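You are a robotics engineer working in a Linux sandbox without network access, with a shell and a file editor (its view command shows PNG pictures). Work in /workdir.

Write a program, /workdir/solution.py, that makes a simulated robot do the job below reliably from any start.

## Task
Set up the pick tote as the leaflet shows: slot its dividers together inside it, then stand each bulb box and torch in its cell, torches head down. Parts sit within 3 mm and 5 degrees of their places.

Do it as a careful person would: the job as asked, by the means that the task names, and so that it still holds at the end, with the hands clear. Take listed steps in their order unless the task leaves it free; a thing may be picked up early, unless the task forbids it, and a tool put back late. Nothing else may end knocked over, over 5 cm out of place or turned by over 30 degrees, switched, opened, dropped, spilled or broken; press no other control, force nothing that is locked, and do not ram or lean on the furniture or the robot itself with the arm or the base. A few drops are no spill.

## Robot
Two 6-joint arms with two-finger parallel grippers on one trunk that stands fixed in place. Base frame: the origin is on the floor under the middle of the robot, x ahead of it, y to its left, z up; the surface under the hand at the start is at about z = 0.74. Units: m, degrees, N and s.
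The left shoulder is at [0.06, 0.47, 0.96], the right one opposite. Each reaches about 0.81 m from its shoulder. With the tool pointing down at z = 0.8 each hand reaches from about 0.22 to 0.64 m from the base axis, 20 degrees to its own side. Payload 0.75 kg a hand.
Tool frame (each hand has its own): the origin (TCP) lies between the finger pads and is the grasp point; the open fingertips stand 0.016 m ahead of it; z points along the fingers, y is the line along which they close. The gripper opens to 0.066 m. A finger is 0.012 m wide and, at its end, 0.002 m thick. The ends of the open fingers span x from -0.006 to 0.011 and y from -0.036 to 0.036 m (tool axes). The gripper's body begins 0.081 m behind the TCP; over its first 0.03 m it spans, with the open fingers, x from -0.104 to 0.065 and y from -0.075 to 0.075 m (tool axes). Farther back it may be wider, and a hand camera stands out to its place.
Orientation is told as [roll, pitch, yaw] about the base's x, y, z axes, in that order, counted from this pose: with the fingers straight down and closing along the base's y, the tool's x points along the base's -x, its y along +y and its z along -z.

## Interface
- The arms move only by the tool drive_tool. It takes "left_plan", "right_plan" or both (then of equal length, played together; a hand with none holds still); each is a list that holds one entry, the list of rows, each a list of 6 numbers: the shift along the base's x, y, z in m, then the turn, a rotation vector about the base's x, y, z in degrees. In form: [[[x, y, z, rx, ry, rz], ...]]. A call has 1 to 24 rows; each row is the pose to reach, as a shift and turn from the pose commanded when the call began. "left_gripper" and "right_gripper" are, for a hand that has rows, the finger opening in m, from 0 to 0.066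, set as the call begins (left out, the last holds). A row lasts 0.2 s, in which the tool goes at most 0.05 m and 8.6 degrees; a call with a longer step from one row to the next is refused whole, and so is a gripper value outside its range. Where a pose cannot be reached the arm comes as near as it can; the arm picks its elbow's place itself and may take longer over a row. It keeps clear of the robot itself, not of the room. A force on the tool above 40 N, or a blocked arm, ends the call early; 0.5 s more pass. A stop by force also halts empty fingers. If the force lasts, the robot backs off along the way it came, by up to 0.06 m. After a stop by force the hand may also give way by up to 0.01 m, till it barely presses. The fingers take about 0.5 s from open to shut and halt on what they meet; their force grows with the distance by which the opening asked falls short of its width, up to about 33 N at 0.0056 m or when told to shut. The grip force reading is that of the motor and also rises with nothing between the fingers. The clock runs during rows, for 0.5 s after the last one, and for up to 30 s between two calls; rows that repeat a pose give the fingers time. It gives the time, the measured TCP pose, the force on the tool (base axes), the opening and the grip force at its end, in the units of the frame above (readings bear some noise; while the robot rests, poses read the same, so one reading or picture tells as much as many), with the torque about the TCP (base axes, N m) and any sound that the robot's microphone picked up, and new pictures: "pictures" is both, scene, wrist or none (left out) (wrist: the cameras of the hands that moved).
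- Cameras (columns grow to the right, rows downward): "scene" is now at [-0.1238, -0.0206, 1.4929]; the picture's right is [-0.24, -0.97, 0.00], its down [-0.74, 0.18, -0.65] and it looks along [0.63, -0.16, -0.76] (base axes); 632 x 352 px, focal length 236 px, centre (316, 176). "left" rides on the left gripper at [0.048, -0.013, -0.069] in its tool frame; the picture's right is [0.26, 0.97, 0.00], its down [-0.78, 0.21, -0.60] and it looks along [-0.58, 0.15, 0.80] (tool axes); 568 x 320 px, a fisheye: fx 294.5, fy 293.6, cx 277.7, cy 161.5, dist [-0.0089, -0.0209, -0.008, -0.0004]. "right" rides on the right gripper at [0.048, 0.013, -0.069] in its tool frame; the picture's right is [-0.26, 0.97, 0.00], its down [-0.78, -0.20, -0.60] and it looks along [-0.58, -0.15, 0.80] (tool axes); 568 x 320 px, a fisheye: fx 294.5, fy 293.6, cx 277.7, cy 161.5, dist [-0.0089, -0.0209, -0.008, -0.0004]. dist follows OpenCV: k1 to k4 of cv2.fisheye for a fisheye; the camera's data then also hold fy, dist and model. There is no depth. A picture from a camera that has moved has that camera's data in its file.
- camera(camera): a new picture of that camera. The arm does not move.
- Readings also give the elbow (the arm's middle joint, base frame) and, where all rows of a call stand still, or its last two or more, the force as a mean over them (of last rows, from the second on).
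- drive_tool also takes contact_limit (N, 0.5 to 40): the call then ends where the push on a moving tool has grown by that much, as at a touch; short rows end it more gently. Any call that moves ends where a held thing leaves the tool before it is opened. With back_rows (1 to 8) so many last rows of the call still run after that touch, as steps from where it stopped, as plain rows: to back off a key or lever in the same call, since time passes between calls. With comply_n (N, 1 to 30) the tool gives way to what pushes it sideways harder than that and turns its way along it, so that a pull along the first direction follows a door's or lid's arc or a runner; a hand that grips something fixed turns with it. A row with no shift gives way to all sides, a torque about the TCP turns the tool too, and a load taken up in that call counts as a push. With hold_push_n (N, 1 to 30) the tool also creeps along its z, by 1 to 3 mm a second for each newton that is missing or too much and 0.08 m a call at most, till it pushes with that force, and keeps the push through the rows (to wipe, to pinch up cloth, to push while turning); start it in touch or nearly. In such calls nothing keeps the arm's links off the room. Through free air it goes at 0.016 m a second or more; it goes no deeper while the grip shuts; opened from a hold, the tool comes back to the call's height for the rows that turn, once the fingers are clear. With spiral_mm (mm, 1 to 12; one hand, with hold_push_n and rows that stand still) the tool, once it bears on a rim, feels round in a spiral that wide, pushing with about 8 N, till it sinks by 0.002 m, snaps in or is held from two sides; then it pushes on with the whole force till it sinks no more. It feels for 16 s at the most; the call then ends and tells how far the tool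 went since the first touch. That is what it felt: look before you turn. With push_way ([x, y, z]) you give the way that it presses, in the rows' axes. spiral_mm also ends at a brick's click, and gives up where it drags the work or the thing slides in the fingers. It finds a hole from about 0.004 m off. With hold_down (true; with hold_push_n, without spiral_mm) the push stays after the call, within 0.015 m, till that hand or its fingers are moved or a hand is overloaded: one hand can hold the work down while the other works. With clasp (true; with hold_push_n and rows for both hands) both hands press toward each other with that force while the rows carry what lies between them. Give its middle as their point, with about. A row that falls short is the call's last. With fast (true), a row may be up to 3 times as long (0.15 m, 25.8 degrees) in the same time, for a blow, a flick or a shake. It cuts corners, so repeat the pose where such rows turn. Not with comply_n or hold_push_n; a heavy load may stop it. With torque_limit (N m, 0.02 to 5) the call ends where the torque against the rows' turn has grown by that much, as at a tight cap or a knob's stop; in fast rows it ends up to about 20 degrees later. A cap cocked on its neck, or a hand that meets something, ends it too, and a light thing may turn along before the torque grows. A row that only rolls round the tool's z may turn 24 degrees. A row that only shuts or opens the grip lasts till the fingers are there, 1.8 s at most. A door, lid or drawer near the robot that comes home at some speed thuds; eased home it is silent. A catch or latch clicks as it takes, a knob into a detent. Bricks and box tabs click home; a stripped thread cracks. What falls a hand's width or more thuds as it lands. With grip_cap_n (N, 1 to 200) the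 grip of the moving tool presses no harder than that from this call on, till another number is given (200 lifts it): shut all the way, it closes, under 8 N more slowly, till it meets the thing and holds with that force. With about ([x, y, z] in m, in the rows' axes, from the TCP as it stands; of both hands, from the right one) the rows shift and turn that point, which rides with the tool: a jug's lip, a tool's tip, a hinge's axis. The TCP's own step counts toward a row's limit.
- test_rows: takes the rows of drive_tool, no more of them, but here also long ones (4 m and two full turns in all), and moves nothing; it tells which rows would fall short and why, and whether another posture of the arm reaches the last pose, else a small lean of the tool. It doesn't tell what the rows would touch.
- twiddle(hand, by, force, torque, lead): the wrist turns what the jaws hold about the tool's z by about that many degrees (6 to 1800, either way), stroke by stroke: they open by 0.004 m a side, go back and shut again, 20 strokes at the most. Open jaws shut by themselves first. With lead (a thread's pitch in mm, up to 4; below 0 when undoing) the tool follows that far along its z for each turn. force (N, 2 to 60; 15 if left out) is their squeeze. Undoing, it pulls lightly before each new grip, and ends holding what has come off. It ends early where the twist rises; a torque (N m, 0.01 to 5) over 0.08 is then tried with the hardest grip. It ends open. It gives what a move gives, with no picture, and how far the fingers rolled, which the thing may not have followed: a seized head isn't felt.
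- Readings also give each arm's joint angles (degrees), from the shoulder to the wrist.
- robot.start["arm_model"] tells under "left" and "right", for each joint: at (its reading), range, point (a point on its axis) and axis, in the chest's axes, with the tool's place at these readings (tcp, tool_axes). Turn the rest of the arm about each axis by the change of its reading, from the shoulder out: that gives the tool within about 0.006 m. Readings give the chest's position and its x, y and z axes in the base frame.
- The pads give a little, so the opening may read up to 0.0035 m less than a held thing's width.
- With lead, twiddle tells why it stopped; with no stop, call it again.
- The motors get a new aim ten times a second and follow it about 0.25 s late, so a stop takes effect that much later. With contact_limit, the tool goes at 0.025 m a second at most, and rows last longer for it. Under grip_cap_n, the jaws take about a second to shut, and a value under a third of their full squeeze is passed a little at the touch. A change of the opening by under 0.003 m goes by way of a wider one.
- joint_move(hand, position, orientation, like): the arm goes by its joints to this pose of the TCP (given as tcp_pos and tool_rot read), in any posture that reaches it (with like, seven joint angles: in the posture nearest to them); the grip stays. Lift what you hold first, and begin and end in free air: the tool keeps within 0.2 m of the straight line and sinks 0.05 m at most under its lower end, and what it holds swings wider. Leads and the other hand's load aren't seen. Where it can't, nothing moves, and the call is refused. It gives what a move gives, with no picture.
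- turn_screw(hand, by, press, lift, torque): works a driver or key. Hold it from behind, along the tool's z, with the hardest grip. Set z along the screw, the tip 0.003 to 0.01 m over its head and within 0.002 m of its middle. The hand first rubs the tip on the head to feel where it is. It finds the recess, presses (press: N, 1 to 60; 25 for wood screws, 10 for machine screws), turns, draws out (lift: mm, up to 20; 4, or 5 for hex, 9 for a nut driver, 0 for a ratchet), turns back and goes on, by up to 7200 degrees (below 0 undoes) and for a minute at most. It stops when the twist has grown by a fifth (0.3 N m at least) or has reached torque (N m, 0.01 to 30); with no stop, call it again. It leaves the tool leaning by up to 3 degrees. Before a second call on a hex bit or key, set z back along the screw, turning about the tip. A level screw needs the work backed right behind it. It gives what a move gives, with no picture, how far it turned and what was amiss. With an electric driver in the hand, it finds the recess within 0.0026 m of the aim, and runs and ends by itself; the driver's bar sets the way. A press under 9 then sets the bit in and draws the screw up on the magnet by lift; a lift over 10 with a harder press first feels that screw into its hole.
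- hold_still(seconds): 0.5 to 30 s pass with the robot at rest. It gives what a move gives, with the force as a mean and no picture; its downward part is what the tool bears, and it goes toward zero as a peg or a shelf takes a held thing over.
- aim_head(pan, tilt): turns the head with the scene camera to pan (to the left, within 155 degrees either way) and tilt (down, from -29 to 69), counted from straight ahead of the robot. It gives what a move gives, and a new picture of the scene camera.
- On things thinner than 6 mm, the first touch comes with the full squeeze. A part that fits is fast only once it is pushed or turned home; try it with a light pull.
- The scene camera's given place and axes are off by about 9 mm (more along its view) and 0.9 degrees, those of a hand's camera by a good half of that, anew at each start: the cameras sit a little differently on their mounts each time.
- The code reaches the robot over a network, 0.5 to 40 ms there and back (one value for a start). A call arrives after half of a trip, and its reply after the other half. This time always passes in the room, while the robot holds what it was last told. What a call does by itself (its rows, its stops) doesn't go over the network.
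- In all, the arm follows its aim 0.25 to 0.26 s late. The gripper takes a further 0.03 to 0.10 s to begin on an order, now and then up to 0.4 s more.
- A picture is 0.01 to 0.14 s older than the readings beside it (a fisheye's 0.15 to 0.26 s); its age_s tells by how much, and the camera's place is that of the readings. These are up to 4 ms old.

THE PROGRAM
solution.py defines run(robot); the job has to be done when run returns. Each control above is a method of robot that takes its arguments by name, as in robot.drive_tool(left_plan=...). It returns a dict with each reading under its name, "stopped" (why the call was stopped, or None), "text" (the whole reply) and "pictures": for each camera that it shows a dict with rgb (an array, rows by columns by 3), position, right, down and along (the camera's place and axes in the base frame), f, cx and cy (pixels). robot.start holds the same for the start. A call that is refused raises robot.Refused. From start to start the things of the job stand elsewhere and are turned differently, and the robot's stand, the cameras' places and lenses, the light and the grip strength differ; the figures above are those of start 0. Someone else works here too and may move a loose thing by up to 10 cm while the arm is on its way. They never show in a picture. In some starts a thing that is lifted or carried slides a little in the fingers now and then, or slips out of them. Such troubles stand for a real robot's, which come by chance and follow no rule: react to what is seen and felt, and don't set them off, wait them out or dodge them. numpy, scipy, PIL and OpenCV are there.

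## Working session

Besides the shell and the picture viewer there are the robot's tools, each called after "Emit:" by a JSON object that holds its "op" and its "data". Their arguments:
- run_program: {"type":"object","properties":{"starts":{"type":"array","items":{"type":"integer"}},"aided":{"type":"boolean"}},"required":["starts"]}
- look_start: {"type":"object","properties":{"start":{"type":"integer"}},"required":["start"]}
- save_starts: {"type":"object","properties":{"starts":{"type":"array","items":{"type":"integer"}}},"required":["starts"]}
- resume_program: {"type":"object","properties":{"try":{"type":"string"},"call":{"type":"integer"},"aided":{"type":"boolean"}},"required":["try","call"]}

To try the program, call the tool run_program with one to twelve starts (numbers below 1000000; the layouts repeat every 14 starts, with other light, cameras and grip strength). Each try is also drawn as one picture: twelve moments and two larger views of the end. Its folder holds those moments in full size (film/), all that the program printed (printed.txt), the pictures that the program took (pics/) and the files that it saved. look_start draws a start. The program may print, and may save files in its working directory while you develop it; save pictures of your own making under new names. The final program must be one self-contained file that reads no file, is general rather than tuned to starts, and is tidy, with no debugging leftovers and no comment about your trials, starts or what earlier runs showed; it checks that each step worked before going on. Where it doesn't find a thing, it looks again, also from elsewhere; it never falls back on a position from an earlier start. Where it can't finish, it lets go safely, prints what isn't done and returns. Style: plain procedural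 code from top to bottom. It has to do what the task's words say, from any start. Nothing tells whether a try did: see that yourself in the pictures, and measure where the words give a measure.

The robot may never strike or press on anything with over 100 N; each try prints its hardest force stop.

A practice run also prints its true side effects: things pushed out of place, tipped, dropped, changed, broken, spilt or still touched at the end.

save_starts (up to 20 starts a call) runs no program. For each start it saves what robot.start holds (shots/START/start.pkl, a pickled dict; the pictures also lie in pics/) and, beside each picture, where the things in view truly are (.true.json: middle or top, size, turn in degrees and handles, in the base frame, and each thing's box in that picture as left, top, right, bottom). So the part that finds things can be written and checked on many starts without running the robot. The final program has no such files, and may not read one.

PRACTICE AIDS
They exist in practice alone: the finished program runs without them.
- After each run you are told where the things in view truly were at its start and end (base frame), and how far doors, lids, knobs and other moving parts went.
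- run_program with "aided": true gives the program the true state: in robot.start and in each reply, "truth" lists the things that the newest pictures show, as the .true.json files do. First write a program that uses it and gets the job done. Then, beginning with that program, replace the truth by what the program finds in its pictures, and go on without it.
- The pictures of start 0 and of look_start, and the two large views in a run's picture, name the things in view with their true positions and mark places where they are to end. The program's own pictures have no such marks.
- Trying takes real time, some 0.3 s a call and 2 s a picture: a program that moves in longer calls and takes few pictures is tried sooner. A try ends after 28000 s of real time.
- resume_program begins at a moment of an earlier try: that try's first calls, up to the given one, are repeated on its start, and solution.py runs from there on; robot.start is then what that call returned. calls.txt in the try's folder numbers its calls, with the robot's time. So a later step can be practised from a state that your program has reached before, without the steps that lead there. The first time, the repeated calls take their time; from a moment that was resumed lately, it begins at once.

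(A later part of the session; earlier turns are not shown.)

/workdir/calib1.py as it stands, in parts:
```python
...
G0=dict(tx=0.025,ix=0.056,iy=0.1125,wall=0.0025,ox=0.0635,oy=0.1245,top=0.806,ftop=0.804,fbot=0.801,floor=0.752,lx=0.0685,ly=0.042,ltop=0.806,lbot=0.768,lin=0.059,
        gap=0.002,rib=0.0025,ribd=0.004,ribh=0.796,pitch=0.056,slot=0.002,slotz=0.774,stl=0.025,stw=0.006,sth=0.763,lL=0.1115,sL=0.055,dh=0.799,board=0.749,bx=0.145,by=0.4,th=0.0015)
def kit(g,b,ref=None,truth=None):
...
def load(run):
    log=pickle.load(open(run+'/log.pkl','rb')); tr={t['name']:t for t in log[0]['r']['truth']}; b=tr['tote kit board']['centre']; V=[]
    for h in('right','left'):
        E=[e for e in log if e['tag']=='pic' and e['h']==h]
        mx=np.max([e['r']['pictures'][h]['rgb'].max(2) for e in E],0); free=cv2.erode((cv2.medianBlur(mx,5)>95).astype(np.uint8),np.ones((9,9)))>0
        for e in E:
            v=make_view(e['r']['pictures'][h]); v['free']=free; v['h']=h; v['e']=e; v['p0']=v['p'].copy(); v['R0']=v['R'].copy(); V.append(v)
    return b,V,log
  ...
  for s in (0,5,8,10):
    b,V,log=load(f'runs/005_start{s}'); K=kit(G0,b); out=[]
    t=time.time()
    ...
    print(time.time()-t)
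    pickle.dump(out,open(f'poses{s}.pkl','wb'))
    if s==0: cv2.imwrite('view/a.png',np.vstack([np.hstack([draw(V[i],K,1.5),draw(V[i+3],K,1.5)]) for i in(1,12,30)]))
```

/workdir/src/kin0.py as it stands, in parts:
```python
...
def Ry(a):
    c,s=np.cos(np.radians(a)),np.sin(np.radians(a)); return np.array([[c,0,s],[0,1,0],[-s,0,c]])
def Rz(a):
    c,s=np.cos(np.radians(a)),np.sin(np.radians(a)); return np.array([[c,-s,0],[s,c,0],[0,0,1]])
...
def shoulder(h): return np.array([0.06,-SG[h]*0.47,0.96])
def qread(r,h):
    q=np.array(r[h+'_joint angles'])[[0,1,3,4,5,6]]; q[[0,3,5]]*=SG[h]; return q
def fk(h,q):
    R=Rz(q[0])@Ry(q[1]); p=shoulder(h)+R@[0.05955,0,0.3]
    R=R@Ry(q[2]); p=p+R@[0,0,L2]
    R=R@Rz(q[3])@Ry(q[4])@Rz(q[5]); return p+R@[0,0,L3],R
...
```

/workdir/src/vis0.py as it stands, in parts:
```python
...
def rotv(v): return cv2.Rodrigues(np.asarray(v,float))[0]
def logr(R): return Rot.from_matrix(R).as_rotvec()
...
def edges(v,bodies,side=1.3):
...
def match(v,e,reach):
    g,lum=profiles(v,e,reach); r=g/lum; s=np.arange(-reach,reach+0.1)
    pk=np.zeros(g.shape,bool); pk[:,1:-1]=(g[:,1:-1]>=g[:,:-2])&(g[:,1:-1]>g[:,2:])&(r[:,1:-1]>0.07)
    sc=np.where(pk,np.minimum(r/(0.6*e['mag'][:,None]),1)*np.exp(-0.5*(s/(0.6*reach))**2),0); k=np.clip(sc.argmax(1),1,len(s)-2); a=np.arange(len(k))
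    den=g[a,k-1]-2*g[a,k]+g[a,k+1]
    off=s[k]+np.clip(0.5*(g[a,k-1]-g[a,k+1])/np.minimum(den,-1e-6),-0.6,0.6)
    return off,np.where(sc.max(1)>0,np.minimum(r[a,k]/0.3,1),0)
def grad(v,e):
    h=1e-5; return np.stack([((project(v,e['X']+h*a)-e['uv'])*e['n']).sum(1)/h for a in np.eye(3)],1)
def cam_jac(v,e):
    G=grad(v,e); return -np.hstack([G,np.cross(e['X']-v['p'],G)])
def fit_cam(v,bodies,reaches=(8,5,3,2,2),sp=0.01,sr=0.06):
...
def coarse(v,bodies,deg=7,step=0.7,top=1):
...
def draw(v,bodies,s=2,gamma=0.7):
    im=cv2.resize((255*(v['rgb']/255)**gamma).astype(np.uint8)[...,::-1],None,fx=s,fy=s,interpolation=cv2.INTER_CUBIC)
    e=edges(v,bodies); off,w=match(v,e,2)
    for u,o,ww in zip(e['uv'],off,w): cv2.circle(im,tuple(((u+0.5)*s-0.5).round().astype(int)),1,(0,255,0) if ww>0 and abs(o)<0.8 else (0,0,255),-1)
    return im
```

View /workdir/view/a.png

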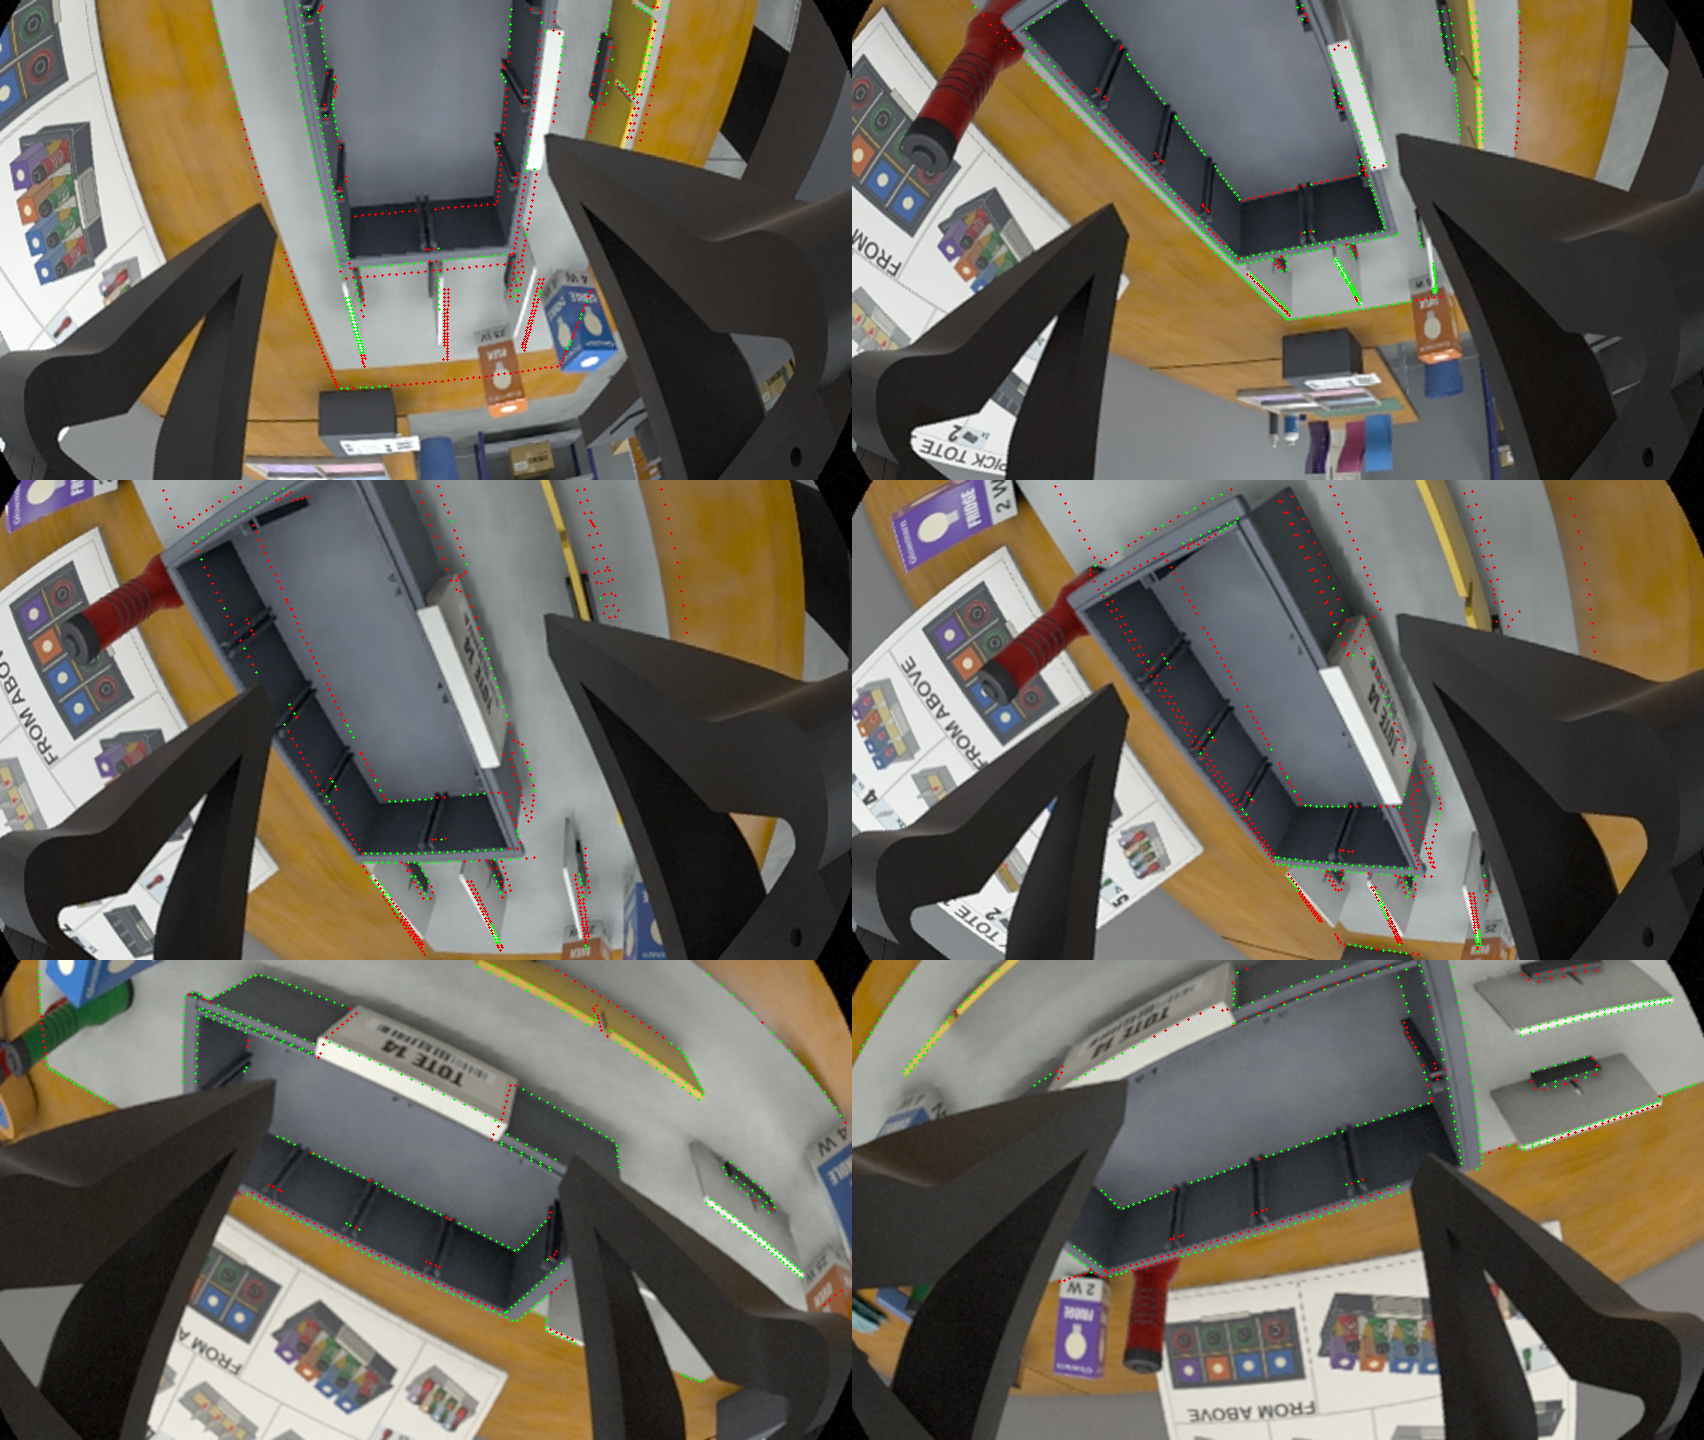

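```bash
cd /workdir; cat > calib2.py <<'E'
from calib1 import *
from scipy.optimize import least_squares
def camfk(v,x):
    h=v['h']; q=qread(v['e']['r'],h); p,R=fk(h,q); cp=R.T@(v['p0']-p); cR=R.T@v['R0']
    p,R=fk(h,q+x[:6]); return p+R@(cp+x[6:9]/1000),R@rotv(np.radians(x[9:12]))@cR
def fitarm(V):
    def f(x):
        r=[]
        for v in V:
            p,R=camfk(v,x); r+=[(v['p']-p)*1000/2,np.degrees(logr(v['R']@R.T))/0.5]
        return np.concatenate(r+[x[:6]/[1,1,1,5,5,5],x[6:9]/4,x[9:]/0.5])
    return least_squares(f,np.zeros(12),loss='soft_l1').x
if __name__=='__main__':
  for s in (0,5,8,10):
    b,V,log=load(f'runs/005_start{s}'); K=kit(G0,b)
    for v,o in zip(V,pickle.load(open(f'poses{s}.pkl','rb'))): v['p'],v['R']=o[:2]; v['fr']=o[2]/o[3]
    for h in('right','left'):
        A=[v for v in V if v['h']==h]
        for it in range(2):
            good=[v for v in A if v['fr']>0.6]
            if not good: print('none'); break
            x=fitarm(good)
            for v in A:
                if v['fr']>0.6: continue
                v['p'],v['R']=camfk(v,x); v['R']=coarse(v,K,deg=3,step=0.5)[0]; r=fit_cam(v,K); v['fr']=r[0]/r[1]
        x=fitarm([v for v in A if v['fr']>0.55]); print(s,h,x,np.array([v['fr'] for v in A]).round(1))
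    pickle.dump([(v['p'],v['R'],v['fr'],1) for v in V],open(f'poses{s}.pkl','wb'))
E
python3 calib2.py
cat > calib3.py <<'E'
from calib2 import *
import json
keys=[k for k in G0 if k not in('board','bx','by','dh','lL','sL','th')]+['dh','lL','sL','th','bx','by','board']
g=dict(G0); data=[]
for s in (0,5,8,10):
    b,V,log=load(f'runs/005_start{s}')
    for v,o in zip(V,pickle.load(open(f'poses{s}.pkl','rb'))): v['p'],v['R']=o[:2]; v['fr']=o[2]/o[3]
    data.append((s,b,V))
sig=np.array([0.0002 if k in('dh','lL','sL','th','bx','by','board') else 0.004 for k in keys])
for it,reach in enumerate((4,3,3,2,2)):
    H=np.diag(1/sig**2); rhs=H@np.array([G0[k]-g[k] for k in keys]); tot=[]
    for s,b,V in data:
        K=kit(g,b); allX=lambda K:np.vstack([q['P']+q['p'] for q in K]); X0=allX(K)
        dX=np.stack([(allX(kit(dict(g,**{k:g[k]+1e-5}),b,K))-X0)/1e-5 for k in keys],-1)
        for v in V:
            r=fit_cam(v,K,(3,2)); v['fr']=r[0]/r[1]; tot.append((v['fr'],r[3]))
            if v['fr']<0.55: continue
            e=edges(v,K); off,w=match(v,e,reach); w=w/(1+(off/(reach/3))**2)**2
            A=cam_jac(v,e); Bj=np.einsum('nk,nkp->np',grad(v,e),dX[e['i']])
            Ai=np.linalg.inv((A.T*w)@A); AB=(A.T*w)@Bj
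            H+=((Bj.T*w)@Bj-AB.T@Ai@AB)/10; rhs+=((Bj.T*w)@off-AB.T@Ai@((A.T*w)@off))/10
    dx=np.linalg.solve(H,rhs)
    for k,d in zip(keys,dx): g[k]+=d*(1.5 if it<4 else 1)
    print(np.mean(tot,0),{k:round(float(g[k])*1000,1) for k in keys},flush=True)
json.dump(g,open('geom.json','w'))
for s,b,V in data:
    K=kit(g,b); out=[]
    for v in V: r=fit_cam(v,K,(3,2,2)); out.append((v['p'],v['R'],r[0],r[1],r[2]))
    pickle.dump(out,open(f'poses{s}.pkl','wb'))
E
python3 calib3.py
```

```text
0 right [-3.36 -2.56  3.25 10.7  -3.23 -2.14  1.38  2.87 -1.23  0.11  0.03 -0.05] [0.9 0.8 0.8 0.8 0.8 0.7 0.8 0.7 0.7 0.7 0.8 0.7 0.8 0.7 0.7 0.7 0.7 0.9 0.8 0.8 0.8 0.8 0.8 0.8 0.8 0.9]
0 left [ 0.57 -0.12 -0.   -1.55  0.35  2.66 -2.1  -0.17  3.15  0.01 -0.52  0.03] [0.8 0.8 0.8 0.8 0.8 0.8 0.7 0.7 0.7 0.7 0.7 0.6 0.7 0.8 0.7 0.7 0.7 0.7 0.7 0.7 0.7 0.8 0.7 0.7 0.7 0.7]
5 right [ 2.21  0.33 -0.38 -5.48 -0.08 -0.11 -0.27  0.25  0.38  0.06 -0.27 -0.01] [0.9 0.8 0.9 0.8 0.8 0.7 0.8 0.8 0.7 0.8 0.8 0.8 0.7 0.7 0.7 0.7 0.7 0.7 0.8 0.8 0.7 0.8 0.8 0.7 0.8 0.8]
5 left [-0.49 -0.62  0.98  0.16 -1.88  1.61 -5.22  2.7   7.   -0.01 -0.18  0.  ] [0.8 0.7 0.7 0.7 0.7 0.8 0.7 0.7 0.7 0.7 0.8 0.7 0.6 0.6 0.6 0.7 0.7 0.6 0.7 0.6 0.7 0.7 0.8 0.7 0.8 0.7]
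8 right [ 0.42  0.8  -0.78 -2.55  0.74  0.94 -7.75 -1.75 12.09 -0.22 -0.15  0.02] [0.7 0.6 0.6 0.6 0.6 0.7 0.6 0.8 0.6 0.7 0.6 0.8 0.6 0.8 0.9 0.7 0.7 0.7 0.7 0.7 0.8 0.8 0.8 0.8 0.6 0.7]
8 left [ 0.12 -0.28 -0.1  -0.4   0.51  0.32  6.71 -3.77 -5.82 -0.    0.76  0.03] [0.8 0.8 0.7 0.8 0.7 0.7 0.7 0.7 0.7 0.7 0.7 0.6 0.6 0.6 0.7 0.6 0.6 0.7 0.7 0.7 0.6 0.8 0.8 0.7 0.7 0.6]
10 right [-0.94  0.97 -1.82  1.04  3.25 -1.03 -2.17 -2.25  7.32 -0.61 -0.08  0.02] [0.7 0.7 0.8 0.7 0.8 0.8 0.8 0.7 0.8 0.8 0.7 0.8 0.8 0.8 0.8 0.7 0.6 0.5 0.7 0.7 0.7 0.8 0.8 0.7 0.8 0.7]
10 left [-1.1  -0.51  0.96  1.96 -1.79 -0.78 -5.07 -3.03  7.53 -0.68 -0.36  0.03] [0.8 0.8 0.9 0.7 0.7 0.8 0.7 0.7 0.6 0.7 0.6 0.6 0.6 0.7 0.6 0.6 0.7 0.6 0.8 0.7 0.8 0.8 0.7 0.7 0.6 0.7]
[0.73 0.32] {'tx': 25.0, 'ix': 55.8, 'iy': 112.8, 'wall': 2.7, 'ox': 63.4, 'oy': 124.2, 'top': 805.1, 'ftop': 803.8, 'fbot': 799.1, 'floor': 752.9, 'lx': 68.4, 'ly': 42.9, 'ltop': 804.3, 'lbot': 767.7, 'lin': 58.7, 'gap': 1.9, 'rib': 2.5, 'ribd': 4.2, 'ribh': 796.6, 'pitch': 56.6, 'slot': 2.6, 'slotz': 772.3, 'stl': 24.8, 'stw': 5.9, 'sth': 762.1, 'dh': 798.5, 'lL': 111.0, 'sL': 55.0, 'th': 1.7, 'bx': 144.2, 'by': 400.0, 'board': 748.4}
[0.81 0.27] {'tx': 25.1, 'ix': 55.7, 'iy': 112.9, 'wall': 2.7, 'ox': 63.3, 'oy': 124.2, 'top': 805.2, 'ftop': 804.3, 'fbot': 799.2, 'floor': 752.9, 'lx': 68.4, 'ly': 44.2, 'ltop': 804.6, 'lbot': 768.9, 'lin': 58.7, 'gap': 1.9, 'rib': 2.7, 'ribd': 4.1, 'ribh': 797.6, 'pitch': 56.8, 'slot': 2.7, 'slotz': 772.7, 'stl': 24.8, 'stw': 5.9, 'sth': 762.2, 'dh': 798.7, 'lL': 111.1, 'sL': 55.0, 'th': 1.6, 'bx': 144.4, 'by': 400.0, 'board': 748.7}
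[0.82 0.27] {'tx': 25.1, 'ix': 55.7, 'iy': 112.9, 'wall': 2.7, 'ox': 63.3, 'oy': 124.2, 'top': 805.0, 'ftop': 804.2, 'fbot': 799.1, 'floor': 752.8, 'lx': 68.4, 'ly': 45.0, 'ltop': 804.6, 'lbot': 769.0, 'lin': 58.7, 'gap': 1.9, 'rib': 2.7, 'ribd': 4.1, 'ribh': 798.6, 'pitch': 56.9, 'slot': 2.7, 'slotz': 772.6, 'stl': 24.8, 'stw': 5.9, 'sth': 762.1, 'dh': 798.7, 'lL': 111.1, 'sL': 55.0, 'th': 1.6, 'bx': 144.4, 'by': 400.0, 'board': 748.6}
[0.83 0.26] {'tx': 25.1, 'ix': 55.7, 'iy': 112.9, 'wall': 2.7, 'ox': 63.4, 'oy': 124.2, 'top': 805.1, 'ftop': 804.3, 'fbot': 799.1, 'floor': 752.9, 'lx': 68.4, 'ly': 44.9, 'ltop': 804.8, 'lbot': 767.9, 'lin': 58.7, 'gap': 1.9, 'rib': 2.8, 'ribd': 4.0, 'ribh': 799.5, 'pitch': 57.0, 'slot': 2.7, 'slotz': 772.7, 'stl': 24.8, 'stw': 5.9, 'sth': 762.2, 'dh': 798.7, 'lL': 111.2, 'sL': 55.0, 'th': 1.6, 'bx': 144.5, 'by': 400.0, 'board': 748.7}
[0.83 0.26] {'tx': 25.1, 'ix': 55.7, 'iy': 112.9, 'wall': 2.7, 'ox': 63.4, 'oy': 124.2, 'top': 805.1, 'ftop': 804.2, 'fbot': 799.1, 'floor': 752.9, 'lx': 68.4, 'ly': 44.9, 'ltop': 804.8, 'lbot': 767.4, 'lin': 58.7, 'gap': 1.9, 'rib': 2.8, 'ribd': 4.0, 'ribh': 799.9, 'pitch': 57.0, 'slot': 2.7, 'slotz': 772.7, 'stl': 24.8, 'stw': 5.9, 'sth': 762.2, 'dh': 798.7, 'lL': 111.2, 'sL': 55.0, 'th': 1.6, 'bx': 144.5, 'by': 400.0, 'board': 748.7}
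```

```bash
cd /workdir; cat > calib4.py <<'E'
from calib2 import *
def torque(h,q):
    # rough gravity torque per joint
    R=Rz(q[0]); o=shoulder(h); A=[(o,R[:,2]),(o,R[:,1])]; R=R@Ry(q[1]); e=o+R@[0.05955,0,0.3]; M=[(0.79,o+R@[0.02,0,0.2],1)]
    A.append((e,R[:,1])); R=R@Ry(q[2]); w=e+R@[0,0,0.3]; M+=[(0.32,e+R@[0,0,0.1],2),(0.41,e+R@[0,0,0.25],3)]
    A.append((w,R[:,2])); R=R@Rz(q[3]); A.append((w,R[:,1])); R=R@Ry(q[4]); A.append((w,R[:,2])); M.append((0.12,w+R@[0,0,0.04],4)); R=R@Rz(q[5]); M.append((0.55,w+R@[-0.01,0,0.1],5))
    return np.array([sum(np.cross(c-p,[0,0,-9.81*m])@a for m,c,k in M if k>=j) for j,(p,a) in enumerate(A)])
def model(v,x):
    h=v['h']; q=v['q']
    dq=x[:6]+x[12:18]*v['tau']+x[18:24]*np.tanh(v['tau']/0.05)+x[24:30]*v['dir']
    p,R=fk(h,q+dq); return p+R@(v['cp']+x[6:9]/1000)+x[30:33]/1000,R@rotv(np.radians(x[9:12]))@v['cR']
if __name__=='__main__':
 for s in (0,5,8,10):
    b,V,log=load(f'runs/005_start{s}')
    for v,o in zip(V,pickle.load(open(f'poses{s}.pkl','rb'))): v['p'],v['R']=o[:2]; v['cov']=o[4]
    for h in('right','left'):
        A=[v for v in V if v['h']==h]; qp=None
        for v in A:
            v['q']=qread(v['e']['r'],h); v['tau']=torque(h,v['q']); p,R=fk(h,v['q']); v['cp']=R.T@(v['p0']-p); v['cR']=R.T@v['R0']; v['dir']=np.sign(v['q']-qp) if qp is not None else np.zeros(6); qp=v['q']
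        def res(x):
            return np.array([np.r_[(v['p']-p)*1000,np.degrees(logr(v['R']@R.T))] for v in A for p,R in[model(v,x)]])
        for name,sg in [('off',[5]*6+[8]*3+[1]*3+[1e-4]*21),('flex',[5]*6+[8]*3+[1]*3+[2]*6+[1e-4]*15),('all',[5]*6+[8]*3+[1]*3+[2]*6+[1]*12+[1e-4]*3),('base',[5]*6+[8]*3+[1]*3+[2]*6+[1]*12+[5]*3)]:
            x=least_squares(lambda x:np.r_[(res(x)/[1,1,1,.3,.3,.3]).ravel(),x/sg],np.zeros(33)).x
            print(s,h,name,res(x).std(0))
            if name=='all': print('    off',x[:6],'cam',x[6:12],'\n    flex',x[12:18],'play',x[18:24],'dir',x[24:30])
E
python3 calib4.py
```

```text
0 right off [2.1  2.33 1.69 0.2  0.21 0.39]
0 right flex [1.61 1.65 1.3  0.29 0.33 0.32]
0 right all [1.45 1.68 1.25 0.25 0.28 0.32]
    off [-3.45 -2.63 -5.07 10.74 -3.05 -1.92] cam [ 1.5   3.15 -0.68  0.07  0.12 -0.24] 
    flex [-0.   -0.01  2.77  1.65  0.44 -0.1 ] play [ 0.   -0.11 -0.2  -0.   -0.49 -0.39] dir [ 0.04 -0.1  -0.23 -0.1  -0.16 -0.29]
0 right base [0.48 1.01 0.95 0.13 0.14 0.2 ]
0 left off [0.6  0.62 0.65 0.21 0.19 0.14]
0 left flex [0.59 0.57 0.49 0.21 0.19 0.13]
0 left all [0.44 0.44 0.44 0.12 0.16 0.09]
    off [ 0.57 -0.5  -0.02 -1.48  0.24  2.59] cam [-2.16 -0.27  3.53  0.   -0.54  0.14] 
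    flex [-0.    0.04  0.04 -0.21  0.18 -0.01] play [-0.   -0.02 -0.    0.05  0.06 -0.05] dir [ 0.   -0.09 -0.19 -0.2  -0.14 -0.08]
0 left base [0.37 0.38 0.42 0.12 0.15 0.1 ]
5 right off [0.55 0.6  0.61 0.17 0.26 0.16]
5 right flex [0.59 0.59 0.57 0.17 0.22 0.16]
5 right all [0.5  0.48 0.5  0.12 0.17 0.14]
    off [ 2.32  0.44  0.11 -5.7  -0.07  0.39] cam [-0.38  0.07  0.42  0.01 -0.3  -0.02] 
    flex [-0.   -0.01 -0.18  0.5   0.06  0.05] play [ 0.    0.02  0.   -0.   -0.03  0.17] dir [-0.   -0.04 -0.1  -0.21 -0.1  -0.33]
5 right base [0.39 0.43 0.49 0.09 0.13 0.13]
5 left off [0.85 3.33 0.53 0.17 0.16 0.29]
5 left flex [0.86 3.25 0.45 0.22 0.14 0.26]
5 left all [0.89 3.19 0.41 0.22 0.1  0.23]
    off [-0.45 -0.63 -4.03  0.28 -2.26  2.08] cam [-4.75  2.46  4.72  0.01 -0.18  0.16] 
    flex [ 0.    0.01  1.63  0.25 -1.95 -0.13] play [ 0.   -0.03 -0.16 -0.09  0.26 -0.53] dir [-0.03 -0.03 -0.06 -0.17 -0.03 -0.65]
5 left base [0.74 3.17 0.38 0.18 0.08 0.1 ]
8 right off [1.07 3.82 0.47 0.1  0.15 0.12]
8 right flex [1.06 3.79 0.36 0.11 0.13 0.12]
8 right all [1.04 3.72 0.36 0.12 0.12 0.1 ]
    off [ 0.45  1.55 -4.09 -2.57  0.69  1.41] cam [-8.61 -1.61 10.66 -0.24 -0.08  0.09] 
    flex [ 0.   -0.07  0.99 -0.76  0.47  0.02] play [ 0.    0.06 -0.16  0.1  -0.01  0.12] dir [-0.05 -0.   -0.04 -0.16 -0.09 -0.52]
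8 right base [1.   3.72 0.38 0.11 0.1  0.08]
8 left off [0.87 4.27 0.71 0.2  0.14 0.14]
8 left flex [0.89 4.2  0.66 0.21 0.13 0.11]
8 left all [1.21 3.77 0.78 0.23 0.17 0.21]
    off [ 0.06 -0.18  2.72 -0.34  0.79  0.19] cam [  6.27  -3.91 -10.06   0.01   0.78   0.1 ] 
    flex [ 0.    0.08 -1.04  1.22  1.17  0.01] play [ 0.   -0.01  0.11 -0.17 -0.65 -0.12] dir [-0.14  0.06  0.13  0.03  0.02 -0.04]
8 left base [1.24 3.73 0.78 0.25 0.17 0.21]
10 right off [0.7  1.48 0.52 0.31 0.21 0.14]
10 right flex [0.62 1.28 0.57 0.34 0.2  0.15]
10 right all [0.6  1.19 0.56 0.32 0.17 0.17]
    off [-1.03  0.65  2.24  1.13  3.15 -1.06] cam [-1.87 -2.23  7.5  -0.61 -0.12  0.13] 
    flex [ 0.    0.07 -1.35 -0.28  1.5   0.17] play [0.   0.03 0.09 0.06 0.23 0.76] dir [-0.02 -0.01 -0.01 -0.16 -0.02 -0.15]
10 right base [0.36 0.38 0.31 0.1  0.11 0.08]
10 left off [0.73 1.38 0.71 0.19 0.19 0.21]
10 left flex [0.67 1.14 0.65 0.27 0.17 0.17]
10 left all [0.6  0.92 0.57 0.25 0.12 0.14]
    off [-1.13 -0.64 -0.7   1.98 -1.75 -0.63] cam [-5.26 -2.89  7.39 -0.73 -0.37  0.05] 
    flex [-0.    0.03  0.52 -0.04 -0.77 -0.1 ] play [-0.   -0.03 -0.03  0.07  0.06 -0.5 ] dir [ 0.01 -0.16 -0.28 -0.11 -0.13 -0.24]
10 left base [0.38 0.31 0.47 0.12 0.11 0.07]
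```

```bash
cd /workdir; cat > calib5.py <<'E'
from calib4 import *
import json; g=json.load(open('geom.json'))
for s,h in ((8,'right'),(0,'right')):
    b,V,log=load(f'runs/005_start{s}')
    for v,o in zip(V,pickle.load(open(f'poses{s}.pkl','rb'))): v['p'],v['R']=o[:2]; v['cov']=o[4]; v['fr']=o[2]/o[3]
    A=[v for v in V if v['h']==h]; qp=None
    for v in A:
        v['q']=qread(v['e']['r'],h); v['tau']=torque(h,v['q']); p,R=fk(h,v['q']); v['cp']=R.T@(v['p0']-p); v['cR']=R.T@v['R0']; v['dir']=np.sign(v['q']-qp) if qp is not None else np.zeros(6); qp=v['q']
    def res(x): return np.array([np.r_[(v['p']-p)*1000,np.degrees(logr(v['R']@R.T))] for v in A for p,R in[model(v,x)]])
    sg=[5]*6+[8]*3+[1]*3+[1e-4]*21
    x=least_squares(lambda x:np.r_[(res(x)/[1,1,1,.3,.3,.3]).ravel(),x/sg],np.zeros(33),loss='soft_l1').x
    print(x[:12])
    for v,r in list(zip(A,res(x)))[::2 if s==0 else 1]: print(r.round(1),round(v['fr'],2),v['q'].round(0),v['dir'])
    if s==8:
        K=kit(g,b); cv2.imwrite('view/a.png',np.vstack([np.hstack([draw(A[i],K,1.5),draw(A[i+3],K,1.5)]) for i in(1,18)]))
E
python3 calib5.py
```

```text
[ 0.4   0.93 -0.92 -2.59  0.8   0.89 -8.47 -1.89 11.7  -0.26 -0.11  0.07]
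[-1.5 -2.5  0.1 -0.1  0.  -0.5] 0.71 [ 39.  41.  50.  -2.  88. -71.] [0. 0. 0. 0. 0. 0.]
[-0.7 -3.2  0.5 -0.  -0.   0. ] 0.68 [ 46.  45.  52.   0.  83. -63.] [ 1.  1.  1.  1. -1.  1.]
[-0.2 -2.2  0.9 -0.1 -0.1  0. ] 0.66 [ 38.  34.  71.   4.  74. -61.] [-1. -1.  1.  1. -1.  1.]
[-0.6 -5.3 -0.3  0.1  0.1  0. ] 0.67 [ 43.  28.  79.  -6.  65. -54.] [ 1. -1.  1. -1. -1.  1.]
[-0.2 -3.   0.2 -0.1 -0.   0. ] 0.68 [ 37.  28.  79.   7.  64. -54.] [-1. -1.  1.  1. -1.  1.]
[ 0.3 -2.8  0.   0.1  0.1  0.1] 0.65 [ 49.  49.  38.  -7.  90. -51.] [ 1.  1. -1. -1.  1.  1.]
[-0.3 -3.9 -0.5  0.1 -0.2 -0. ] 0.67 [ 42.  15. 101.   4.  50. -46.] [-1. -1.  1.  1. -1.  1.]
[0.7 7.1 0.4 0.  0.  0. ] 0.89 [ 42.  51.  35.   2.  94. -44.] [ 1.  1. -1. -1.  1.  1.]
[ 0.4 -2.5  0.6 -0.   0.4  0.2] 0.65 [ 46.  51.  39.   0.  88. -41.] [ 1. -1.  1. -1. -1.  1.]
[-0.   5.5 -0.3 -0.1 -0.1  0.1] 0.86 [ 43.  14. 104.   0.  45. -40.] [-1. -1.  1. -1. -1.  1.]
[ 0.4 -4.4  0.5 -0.1  0.  -0. ] 0.68 [ 40.  37.  65.  14.  74. -39.] [-1.  1. -1.  1.  1.  1.]
[ 0.6  6.2 -0.   0.2  0.  -0. ] 0.9 [ 42.  28.  77.   1.  72. -35.] [ 1. -1.  1. -1. -1.  1.]
[ 0.2 -0.9  0.2 -0.1  0.1 -0. ] 0.68 [ 48.  36.  65.   0.  75. -34.] [ 1.  1. -1. -1.  1.  1.]
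[ 0.9  6.1 -0.5 -0.  -0.   0. ] 0.91 [ 44.  35.  65.  -2.  80. -33.] [-1. -1.  1. -1.  1.  1.]
[0.9 6.2 0.2 0.  0.1 0. ] 0.88 [ 48.  53.  29.  -1. 100. -32.] [ 1.  1. -1.  1.  1.  1.]
[ 0.5  6.2  0.3  0.2  0.2 -0.1] 0.88 [ 56.  34.  69. -18.  71. -31.] [ 1. -1.  1. -1. -1.  1.]
[ 1.1  5.1 -0.4  0.   0.1 -0. ] 0.87 [ 58.  32.  77. -25.  69. -21.] [ 1. -1.  1. -1. -1.  1.]
[ 0.9  3.1 -0.2 -0.2 -0.  -0.1] 0.83 [33. 41. 63. 26. 75. 46.] [-1.  1. -1.  1.  1.  1.]
[ 0.5  3.3 -0.3 -0.2 -0.  -0. ] 0.88 [32. 44. 60. 40. 70. 54.] [-1.  1. -1.  1. -1.  1.]
[1.2 1.4 0.6 0.1 0.2 0. ] 0.84 [55. 50. 41.  0. 85. 82.] [ 1.  1. -1. -1.  1.  1.]
[ 1.   0.8  0.1 -0.1 -0.  -0.1] 0.87 [47. 54. 28.  8. 96. 87.] [-1.  1. -1.  1.  1.  1.]
[-1.9  1.1 -0.9 -0.   0.   0. ] 0.85 [ 42.  40.  57.  23.  68. 114.] [-1. -1.  1.  1. -1.  1.]
[-1.3  0.2 -1.  -0.   0.5  0.2] 0.84 [ 53.  41.  54.  -6.  64. 134.] [ 1.  1. -1. -1. -1.  1.]
[-3.1  1.8 -0.6 -0.1 -0.1 -0.1] 0.89 [ 37.  42.  50.  18.  76. 139.] [-1.  1. -1.  1.  1.  1.]
[ 0.4 -1.7  0.4  0.1  0.1  0.1] 0.79 [ 71.  42.  63. -34.  64. 149.] [ 1.  1.  1. -1. -1.  1.]
[-1.1 -0.2  0.5  0.   0.   0.1] 0.79 [ 56.  49.  45. -19.  79. 158.] [-1.  1. -1.  1.  1.  1.]
[-3.33 -2.33  3.32 10.69 -3.54 -2.01  1.49  2.62 -3.13  0.09  0.   -0.17]
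[-1.5 -3.2 -1.2 -0.1  0.3 -0.1] 0.87 [ 34.  28.  76.   8.  68. -72.] [0. 0. 0. 0. 0. 0.]
[ 0.5 -2.5 -0.7 -0.1 -0.   0.3] 0.87 [ 33.  33.  73.   5.  73. -67.] [-1. -1.  1.  1. -1.  1.]
[2.2 0.2 1.7 0.  0.3 0.8] 0.87 [ 39.  18.  98.   6.  48. -55.] [ 1. -1.  1.  1. -1.  1.]
[-1.5 -2.  -1.   0.1  0.1  0.2] 0.91 [ 40.  28.  79.   5.  63. -42.] [ 1.  1. -1. -1.  1.  1.]
[ 2.3  0.5  1.3  0.2 -0.1  0.3] 0.85 [ 41.  13. 105.  -1.  47. -37.] [-1. -1.  1. -1. -1.  1.]
[-3.  -2.7 -1.2 -0.2 -0.2 -0. ] 0.86 [ 49.  36.  68.  -6.  72. -26.] [-1.  1. -1.  1.  1.  1.]
[-2.6  0.7  0.   0.3 -0.1 -0.5] 0.89 [ 56.  24.  88. -26.  66. -22.] [ 1.  1. -1. -1.  1.  1.]
[ 1.8  0.2  0.7  0.1 -0.1  0.6] 0.83 [ 40.  14. 106.   8.  43.  -9.] [-1. -1.  1.  1. -1.  1.]
[ 0.6  3.3 -0.3 -0.2 -0.2  0.7] 0.76 [35. 18. 93. 19. 64. 12.] [-1.  1. -1.  1.  1.  1.]
[-2.8  1.   1.5  0.2  0.1 -0.5] 0.91 [ 62.  34.  72. -19.  70.  56.] [ 1. -1.  1. -1. -1.  1.]
[-3.2 -5.3 -4.4 -0.  -0.1 -0. ] 0.9 [36. 46. 42. 21. 88. 92.] [-1.  1. -1.  1.  1.  1.]
[-0.8  0.7  2.5  0.4 -0.  -0.1] 0.92 [ 60.  25.  87. -17.  52. 117.] [ 1. -1.  1. -1. -1.  1.]
[ 1.3 -2.4 -1.6  0.4 -0.1  0.7] 0.86 [ 30.  24.  87.  25.  52. 145.] [-1. -1. -1.  1.  1.  1.]
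```

View /workdir/view/a.png

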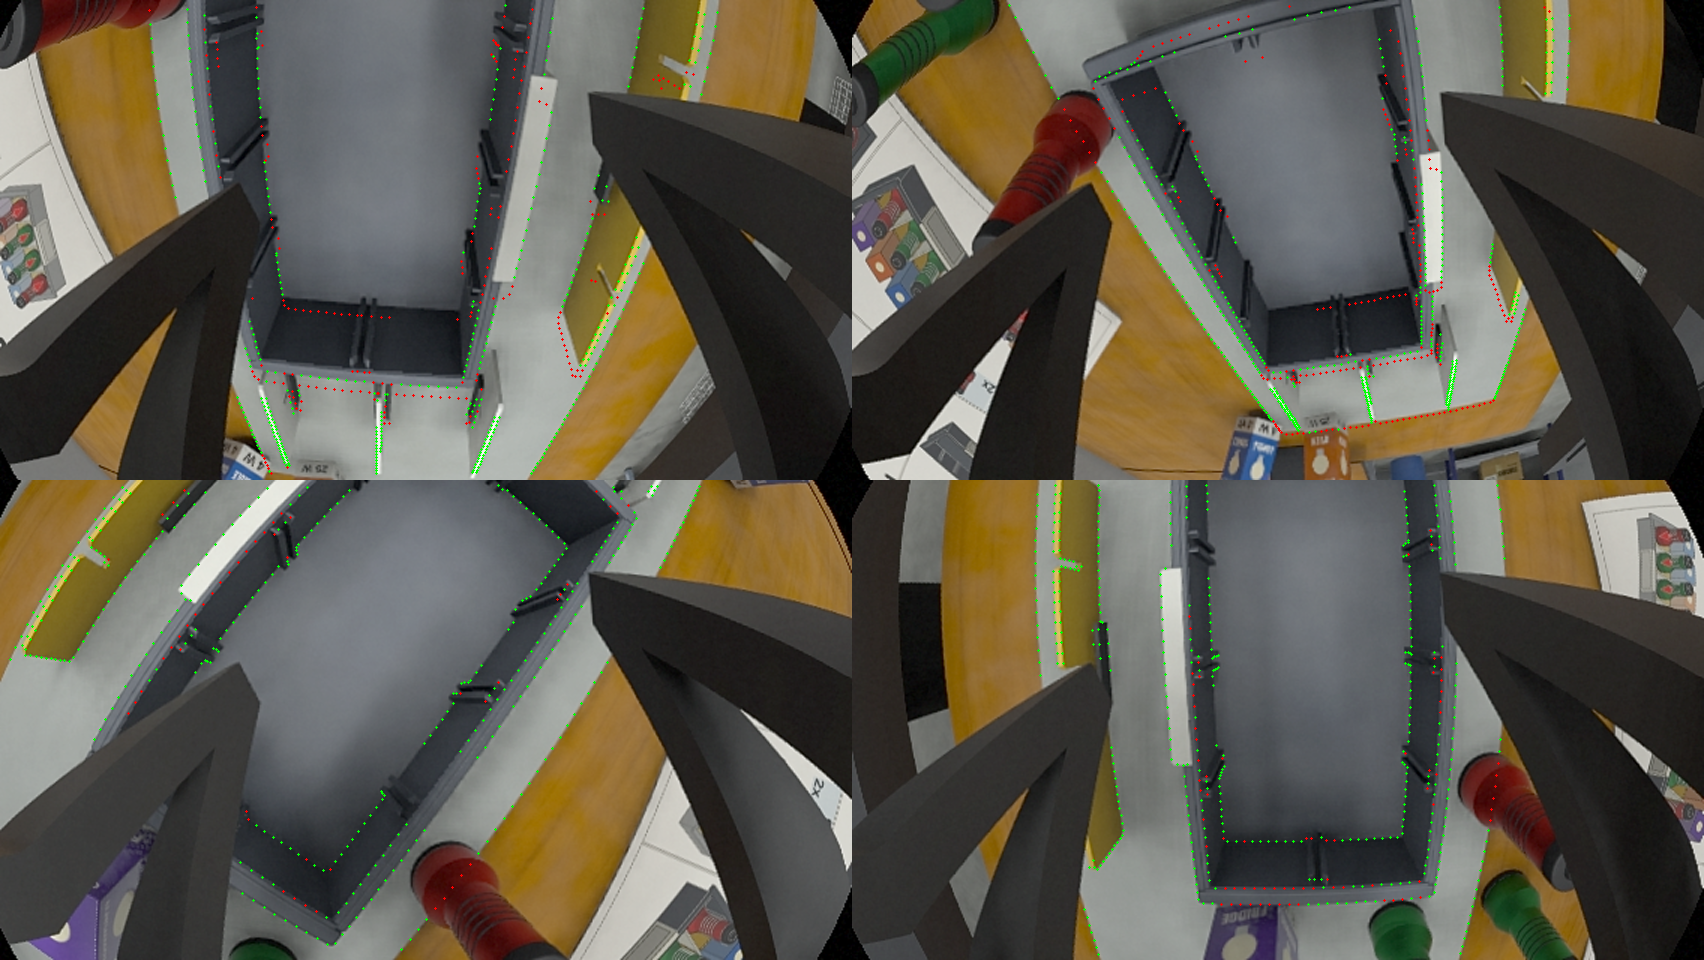

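```bash
cd /workdir; cat > calib6.py <<'E'
from calib4 import *
import json; g=json.load(open('geom.json'))
def prep(s):
    b,V,log=load(f'runs/005_start{s}')
    for v,o in zip(V,pickle.load(open(f'poses{s}.pkl','rb'))): v['p'],v['R']=o[:2]; v['cov']=o[4]; v['fr']=o[2]/o[3]
    qp=None
    for v in V:
        h=v['h']; v['q']=qread(v['e']['r'],h); v['tau']=torque(h,v['q']); p,R=fk(h,v['q']); v['cp']=R.T@(v['p0']-p); v['cR']=R.T@v['R0']; v['dir']=np.sign(v['q']-qp) if qp is not None else np.zeros(6); qp=v['q']
    return b,V
if __name__=='__main__':
  for s in (0,5,8,10):
    b,V=prep(s); K=kit(g,b); out=[]
    for v in V:
        best=None
        for dy in ((0,-0.004,0.004,-0.008,0.008) if v['fr']<0.86 else (0,)):
            w=dict(v,p=v['p']+[0,dy,0]); r=fit_cam(w,K,(4,2,2))
            if best is None or r[0]/r[1]>best[0][0]/best[0][1]: best=(r,w)
        r,w=best; out.append((w['p'],w['R'],r[0],r[1],r[2]))
    pickle.dump(out,open(f'poses{s}.pkl','wb'))
E
python3 calib6.py
cat > calib7.py <<'E'
from calib6 import *
def model2(v,x):
    h=v['h']; q=v['q']+x[:6]+x[12:18]*v['tau']+x[18:24]*np.tanh(v['tau']/0.05)+x[24:30]*v['dir']
    R=rotv(np.radians([x[33],x[34],0]))@Rz(q[0])@Ry(q[1]); p=shoulder(h)+x[30:33]/1000+R@[0.05955,0,0.3+x[35]/1000]
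    R=R@Ry(q[2]); p=p+R@[0,0,L2+x[36]/1000]
    R=R@Rz(q[3])@Ry(q[4])@Rz(q[5]); p=p+R@[0,0,L3]
    return p+R@(v['cp']+x[6:9]/1000),R@rotv(np.radians(x[9:12]))@v['cR']
if __name__=='__main__':
 for s in (0,5,8,10):
    b,V=prep(s)
    for h in('right','left'):
        A=[v for v in V if v['h']==h]
        cp=np.mean([v['cp'] for v in A],0); cR=Rot.from_matrix([v['cR'] for v in A]).mean().as_matrix()
        if s==0: print(np.std([v['cp'] for v in A],0)*1000,cp*1000,Rot.from_matrix(cR).as_euler('ZYZ',degrees=True))
        def res(x): return np.array([np.r_[(v['p']-p)*1000,np.degrees(logr(v['R']@R.T))] for v in A for p,R in[model2(v,x)]])
        e=1e-4
        for name,sg in [('off+base',[5]*6+[8]*3+[1]*3+[e]*18+[10]*3+[e]*4),('+dir',[5]*6+[8]*3+[1]*3+[e]*12+[1]*6+[10]*3+[e]*4),('+dir+link',[5]*6+[8]*3+[1]*3+[e]*12+[1]*6+[10]*3+[1,1,5,5]),('all',[5]*6+[8]*3+[1]*3+[.3]*6+[1]*12+[10]*3+[1,1,5,5])]:
            x=least_squares(lambda x:np.r_[(res(x)/[.5,.5,.5,.15,.15,.15]).ravel(),x/sg],np.zeros(37),loss='soft_l1').x
            print(s,h,name.ljust(10),res(x).std(0))
            if name=='+dir+link': print('    off',x[:6],'cam',x[6:12],'dir',x[24:30],'base',x[30:])
            if name=='all': print('    flex',x[12:18],'play',x[18:24])
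E
python3 calib7.py
```

```text
[0.42 0.38 0.29] [ 47.79  12.63 -68.82] [-165.14   36.67  -89.98]
0 right off+base   [0.65 0.51 1.26 0.19 0.17 0.25]
0 right +dir       [0.49 0.41 1.03 0.12 0.14 0.22]
0 right +dir+link  [0.54 0.42 0.52 0.12 0.14 0.16]
    off [-3.12 -0.26  0.1  10.03 -2.26 -1.2 ] cam [ 1.25  3.74 -2.2   0.09  0.12 -0.03] dir [ 0.   -0.03 -0.13 -0.23 -0.12 -0.48] base [-5.81 -7.39 -0.21  0.62  0.11 -1.5  -1.75]
0 right all        [0.52 0.42 0.53 0.13 0.13 0.16]
    flex [ 0.   -0.01  0.13  0.05  0.04  0.  ] play [-0.   -0.   -0.01  0.04 -0.1   0.07]
[0.36 0.38 0.27] [ 47.79 -12.58 -68.65] [165.12  36.68 -90.01]
0 left off+base   [0.4  0.52 0.49 0.2  0.19 0.14]
0 left +dir       [0.37 0.4  0.43 0.12 0.15 0.11]
0 left +dir+link  [0.35 0.41 0.4  0.11 0.15 0.11]
    off [ 0.38  0.4  -0.37 -1.4   0.27  2.39] cam [-2.02 -0.45  1.98  0.04 -0.52  0.13] dir [-0.   -0.07 -0.14 -0.2  -0.13 -0.08] base [ 2.7  -0.44  1.6  -0.09 -0.03 -1.63 -2.13]
0 left all        [0.37 0.38 0.39 0.12 0.14 0.1 ]
    flex [ 0.   -0.08 -0.02  0.09  0.1  -0.  ] play [-0.    0.06 -0.01  0.09  0.05 -0.12]
5 right off+base   [0.52 0.56 0.61 0.17 0.22 0.15]
5 right +dir       [0.4  0.43 0.51 0.1  0.14 0.13]
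5 right +dir+link  [0.36 0.38 0.36 0.09 0.12 0.11]
    off [ 1.9  -0.4   0.05 -5.4  -0.27 -0.12] cam [ 0.04 -0.43 -1.39 -0.01 -0.34 -0.06] dir [ 0.01 -0.03 -0.11 -0.2  -0.09 -0.26] base [ 0.4   4.16 -1.49 -0.54  0.12 -0.8  -0.83]
5 right all        [0.36 0.38 0.35 0.09 0.12 0.11]
    flex [ 0.   -0.02  0.13  0.02  0.04  0.  ] play [ 0.   -0.01 -0.01  0.   -0.01  0.02]
5 left off+base   [0.34 0.35 0.34 0.12 0.13 0.08]
5 left +dir       [0.33 0.25 0.33 0.09 0.08 0.07]
5 left +dir+link  [0.32 0.23 0.31 0.09 0.08 0.07]
    off [-0.15 -0.09 -0.27  0.24 -1.36  1.94] cam [-5.39  3.1   6.22 -0.02 -0.18  0.06] dir [ 0.01 -0.04 -0.07 -0.11 -0.04 -0.05] base [-3.97 -1.42 -1.58  0.08  0.09 -0.25 -1.48]
5 left all        [0.32 0.23 0.31 0.09 0.08 0.07]
    flex [-0.    0.03  0.02 -0.03 -0.03  0.  ] play [-0.   -0.02 -0.01 -0.   -0.14  0.01]
8 right off+base   [0.25 0.34 0.32 0.08 0.16 0.12]
8 right +dir       [0.2  0.31 0.33 0.07 0.13 0.06]
8 right +dir+link  [0.2  0.29 0.24 0.07 0.12 0.07]
    off [ 0.66 -0.25  0.01 -2.42  0.74  1.64] cam [-11.56  -3.06  13.48  -0.28  -0.12   0.04] dir [ 0.02 -0.01 -0.03 -0.06 -0.01 -0.5 ] base [ 3.6   4.16 -1.2  -0.36  0.11 -0.18 -0.86]
8 right all        [0.22 0.27 0.24 0.07 0.11 0.06]
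    flex [-0.   -0.01  0.09 -0.16  0.08 -0.  ] play [-0.   -0.   -0.01  0.06 -0.06 -0.05]
8 left off+base   [0.44 2.59 0.59 0.13 0.14 0.1 ]
8 left +dir       [0.43 2.62 0.56 0.11 0.11 0.08]
8 left +dir+link  [0.4  2.61 0.51 0.11 0.11 0.08]
    off [ 0.01 -0.11 -0.5  -0.15  0.58  0.19] cam [ 7.26 -4.01 -6.67  0.05  0.78  0.06] dir [-0.   -0.01 -0.07 -0.09 -0.09 -0.04] base [-0.13  2.18  0.42 -0.01  0.29 -0.03  0.71]
8 left all        [0.4  2.61 0.51 0.1  0.11 0.08]
    flex [-0.   -0.   -0.11  0.05  0.01  0.  ] play [ 0.   -0.   -0.01 -0.02  0.06  0.08]
10 right off+base   [0.48 0.51 0.38 0.15 0.16 0.08]
10 right +dir       [0.4  0.43 0.36 0.11 0.11 0.07]
10 right +dir+link  [0.34 0.39 0.31 0.09 0.11 0.07]
    off [-0.14 -0.1  -0.62  0.82  2.9  -0.09] cam [-2.07 -2.12  8.02 -0.62 -0.12 -0.02] dir [ 0.01 -0.02 -0.06 -0.14 -0.04 -0.16] base [ 7.71 -3.46 -0.38 -0.1   0.44  0.95  0.71]
10 right all        [0.33 0.36 0.28 0.09 0.11 0.07]
    flex [-0.    0.02 -0.34  0.08 -0.05  0.  ] play [-0.    0.    0.02  0.08  0.14  0.05]
10 left off+base   [0.54 0.45 0.52 0.14 0.18 0.11]
10 left +dir       [0.45 0.33 0.5  0.12 0.12 0.07]
10 left +dir+link  [0.47 0.32 0.32 0.11 0.12 0.06]
    off [-0.49  0.78 -0.63  1.59 -1.2  -0.  ] cam [-5.55 -2.71  8.12 -0.73 -0.35  0.09] dir [ 0.   -0.06 -0.14 -0.15 -0.1  -0.17] base [-7.67  0.67  0.24 -0.09 -0.41  0.43  0.38]
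10 left all        [0.46 0.3  0.31 0.12 0.11 0.06]
    flex [-0.   -0.05 -0.16 -0.09  0.06 -0.  ] play [ 0.    0.06 -0.01  0.05  0.19 -0.05]
```

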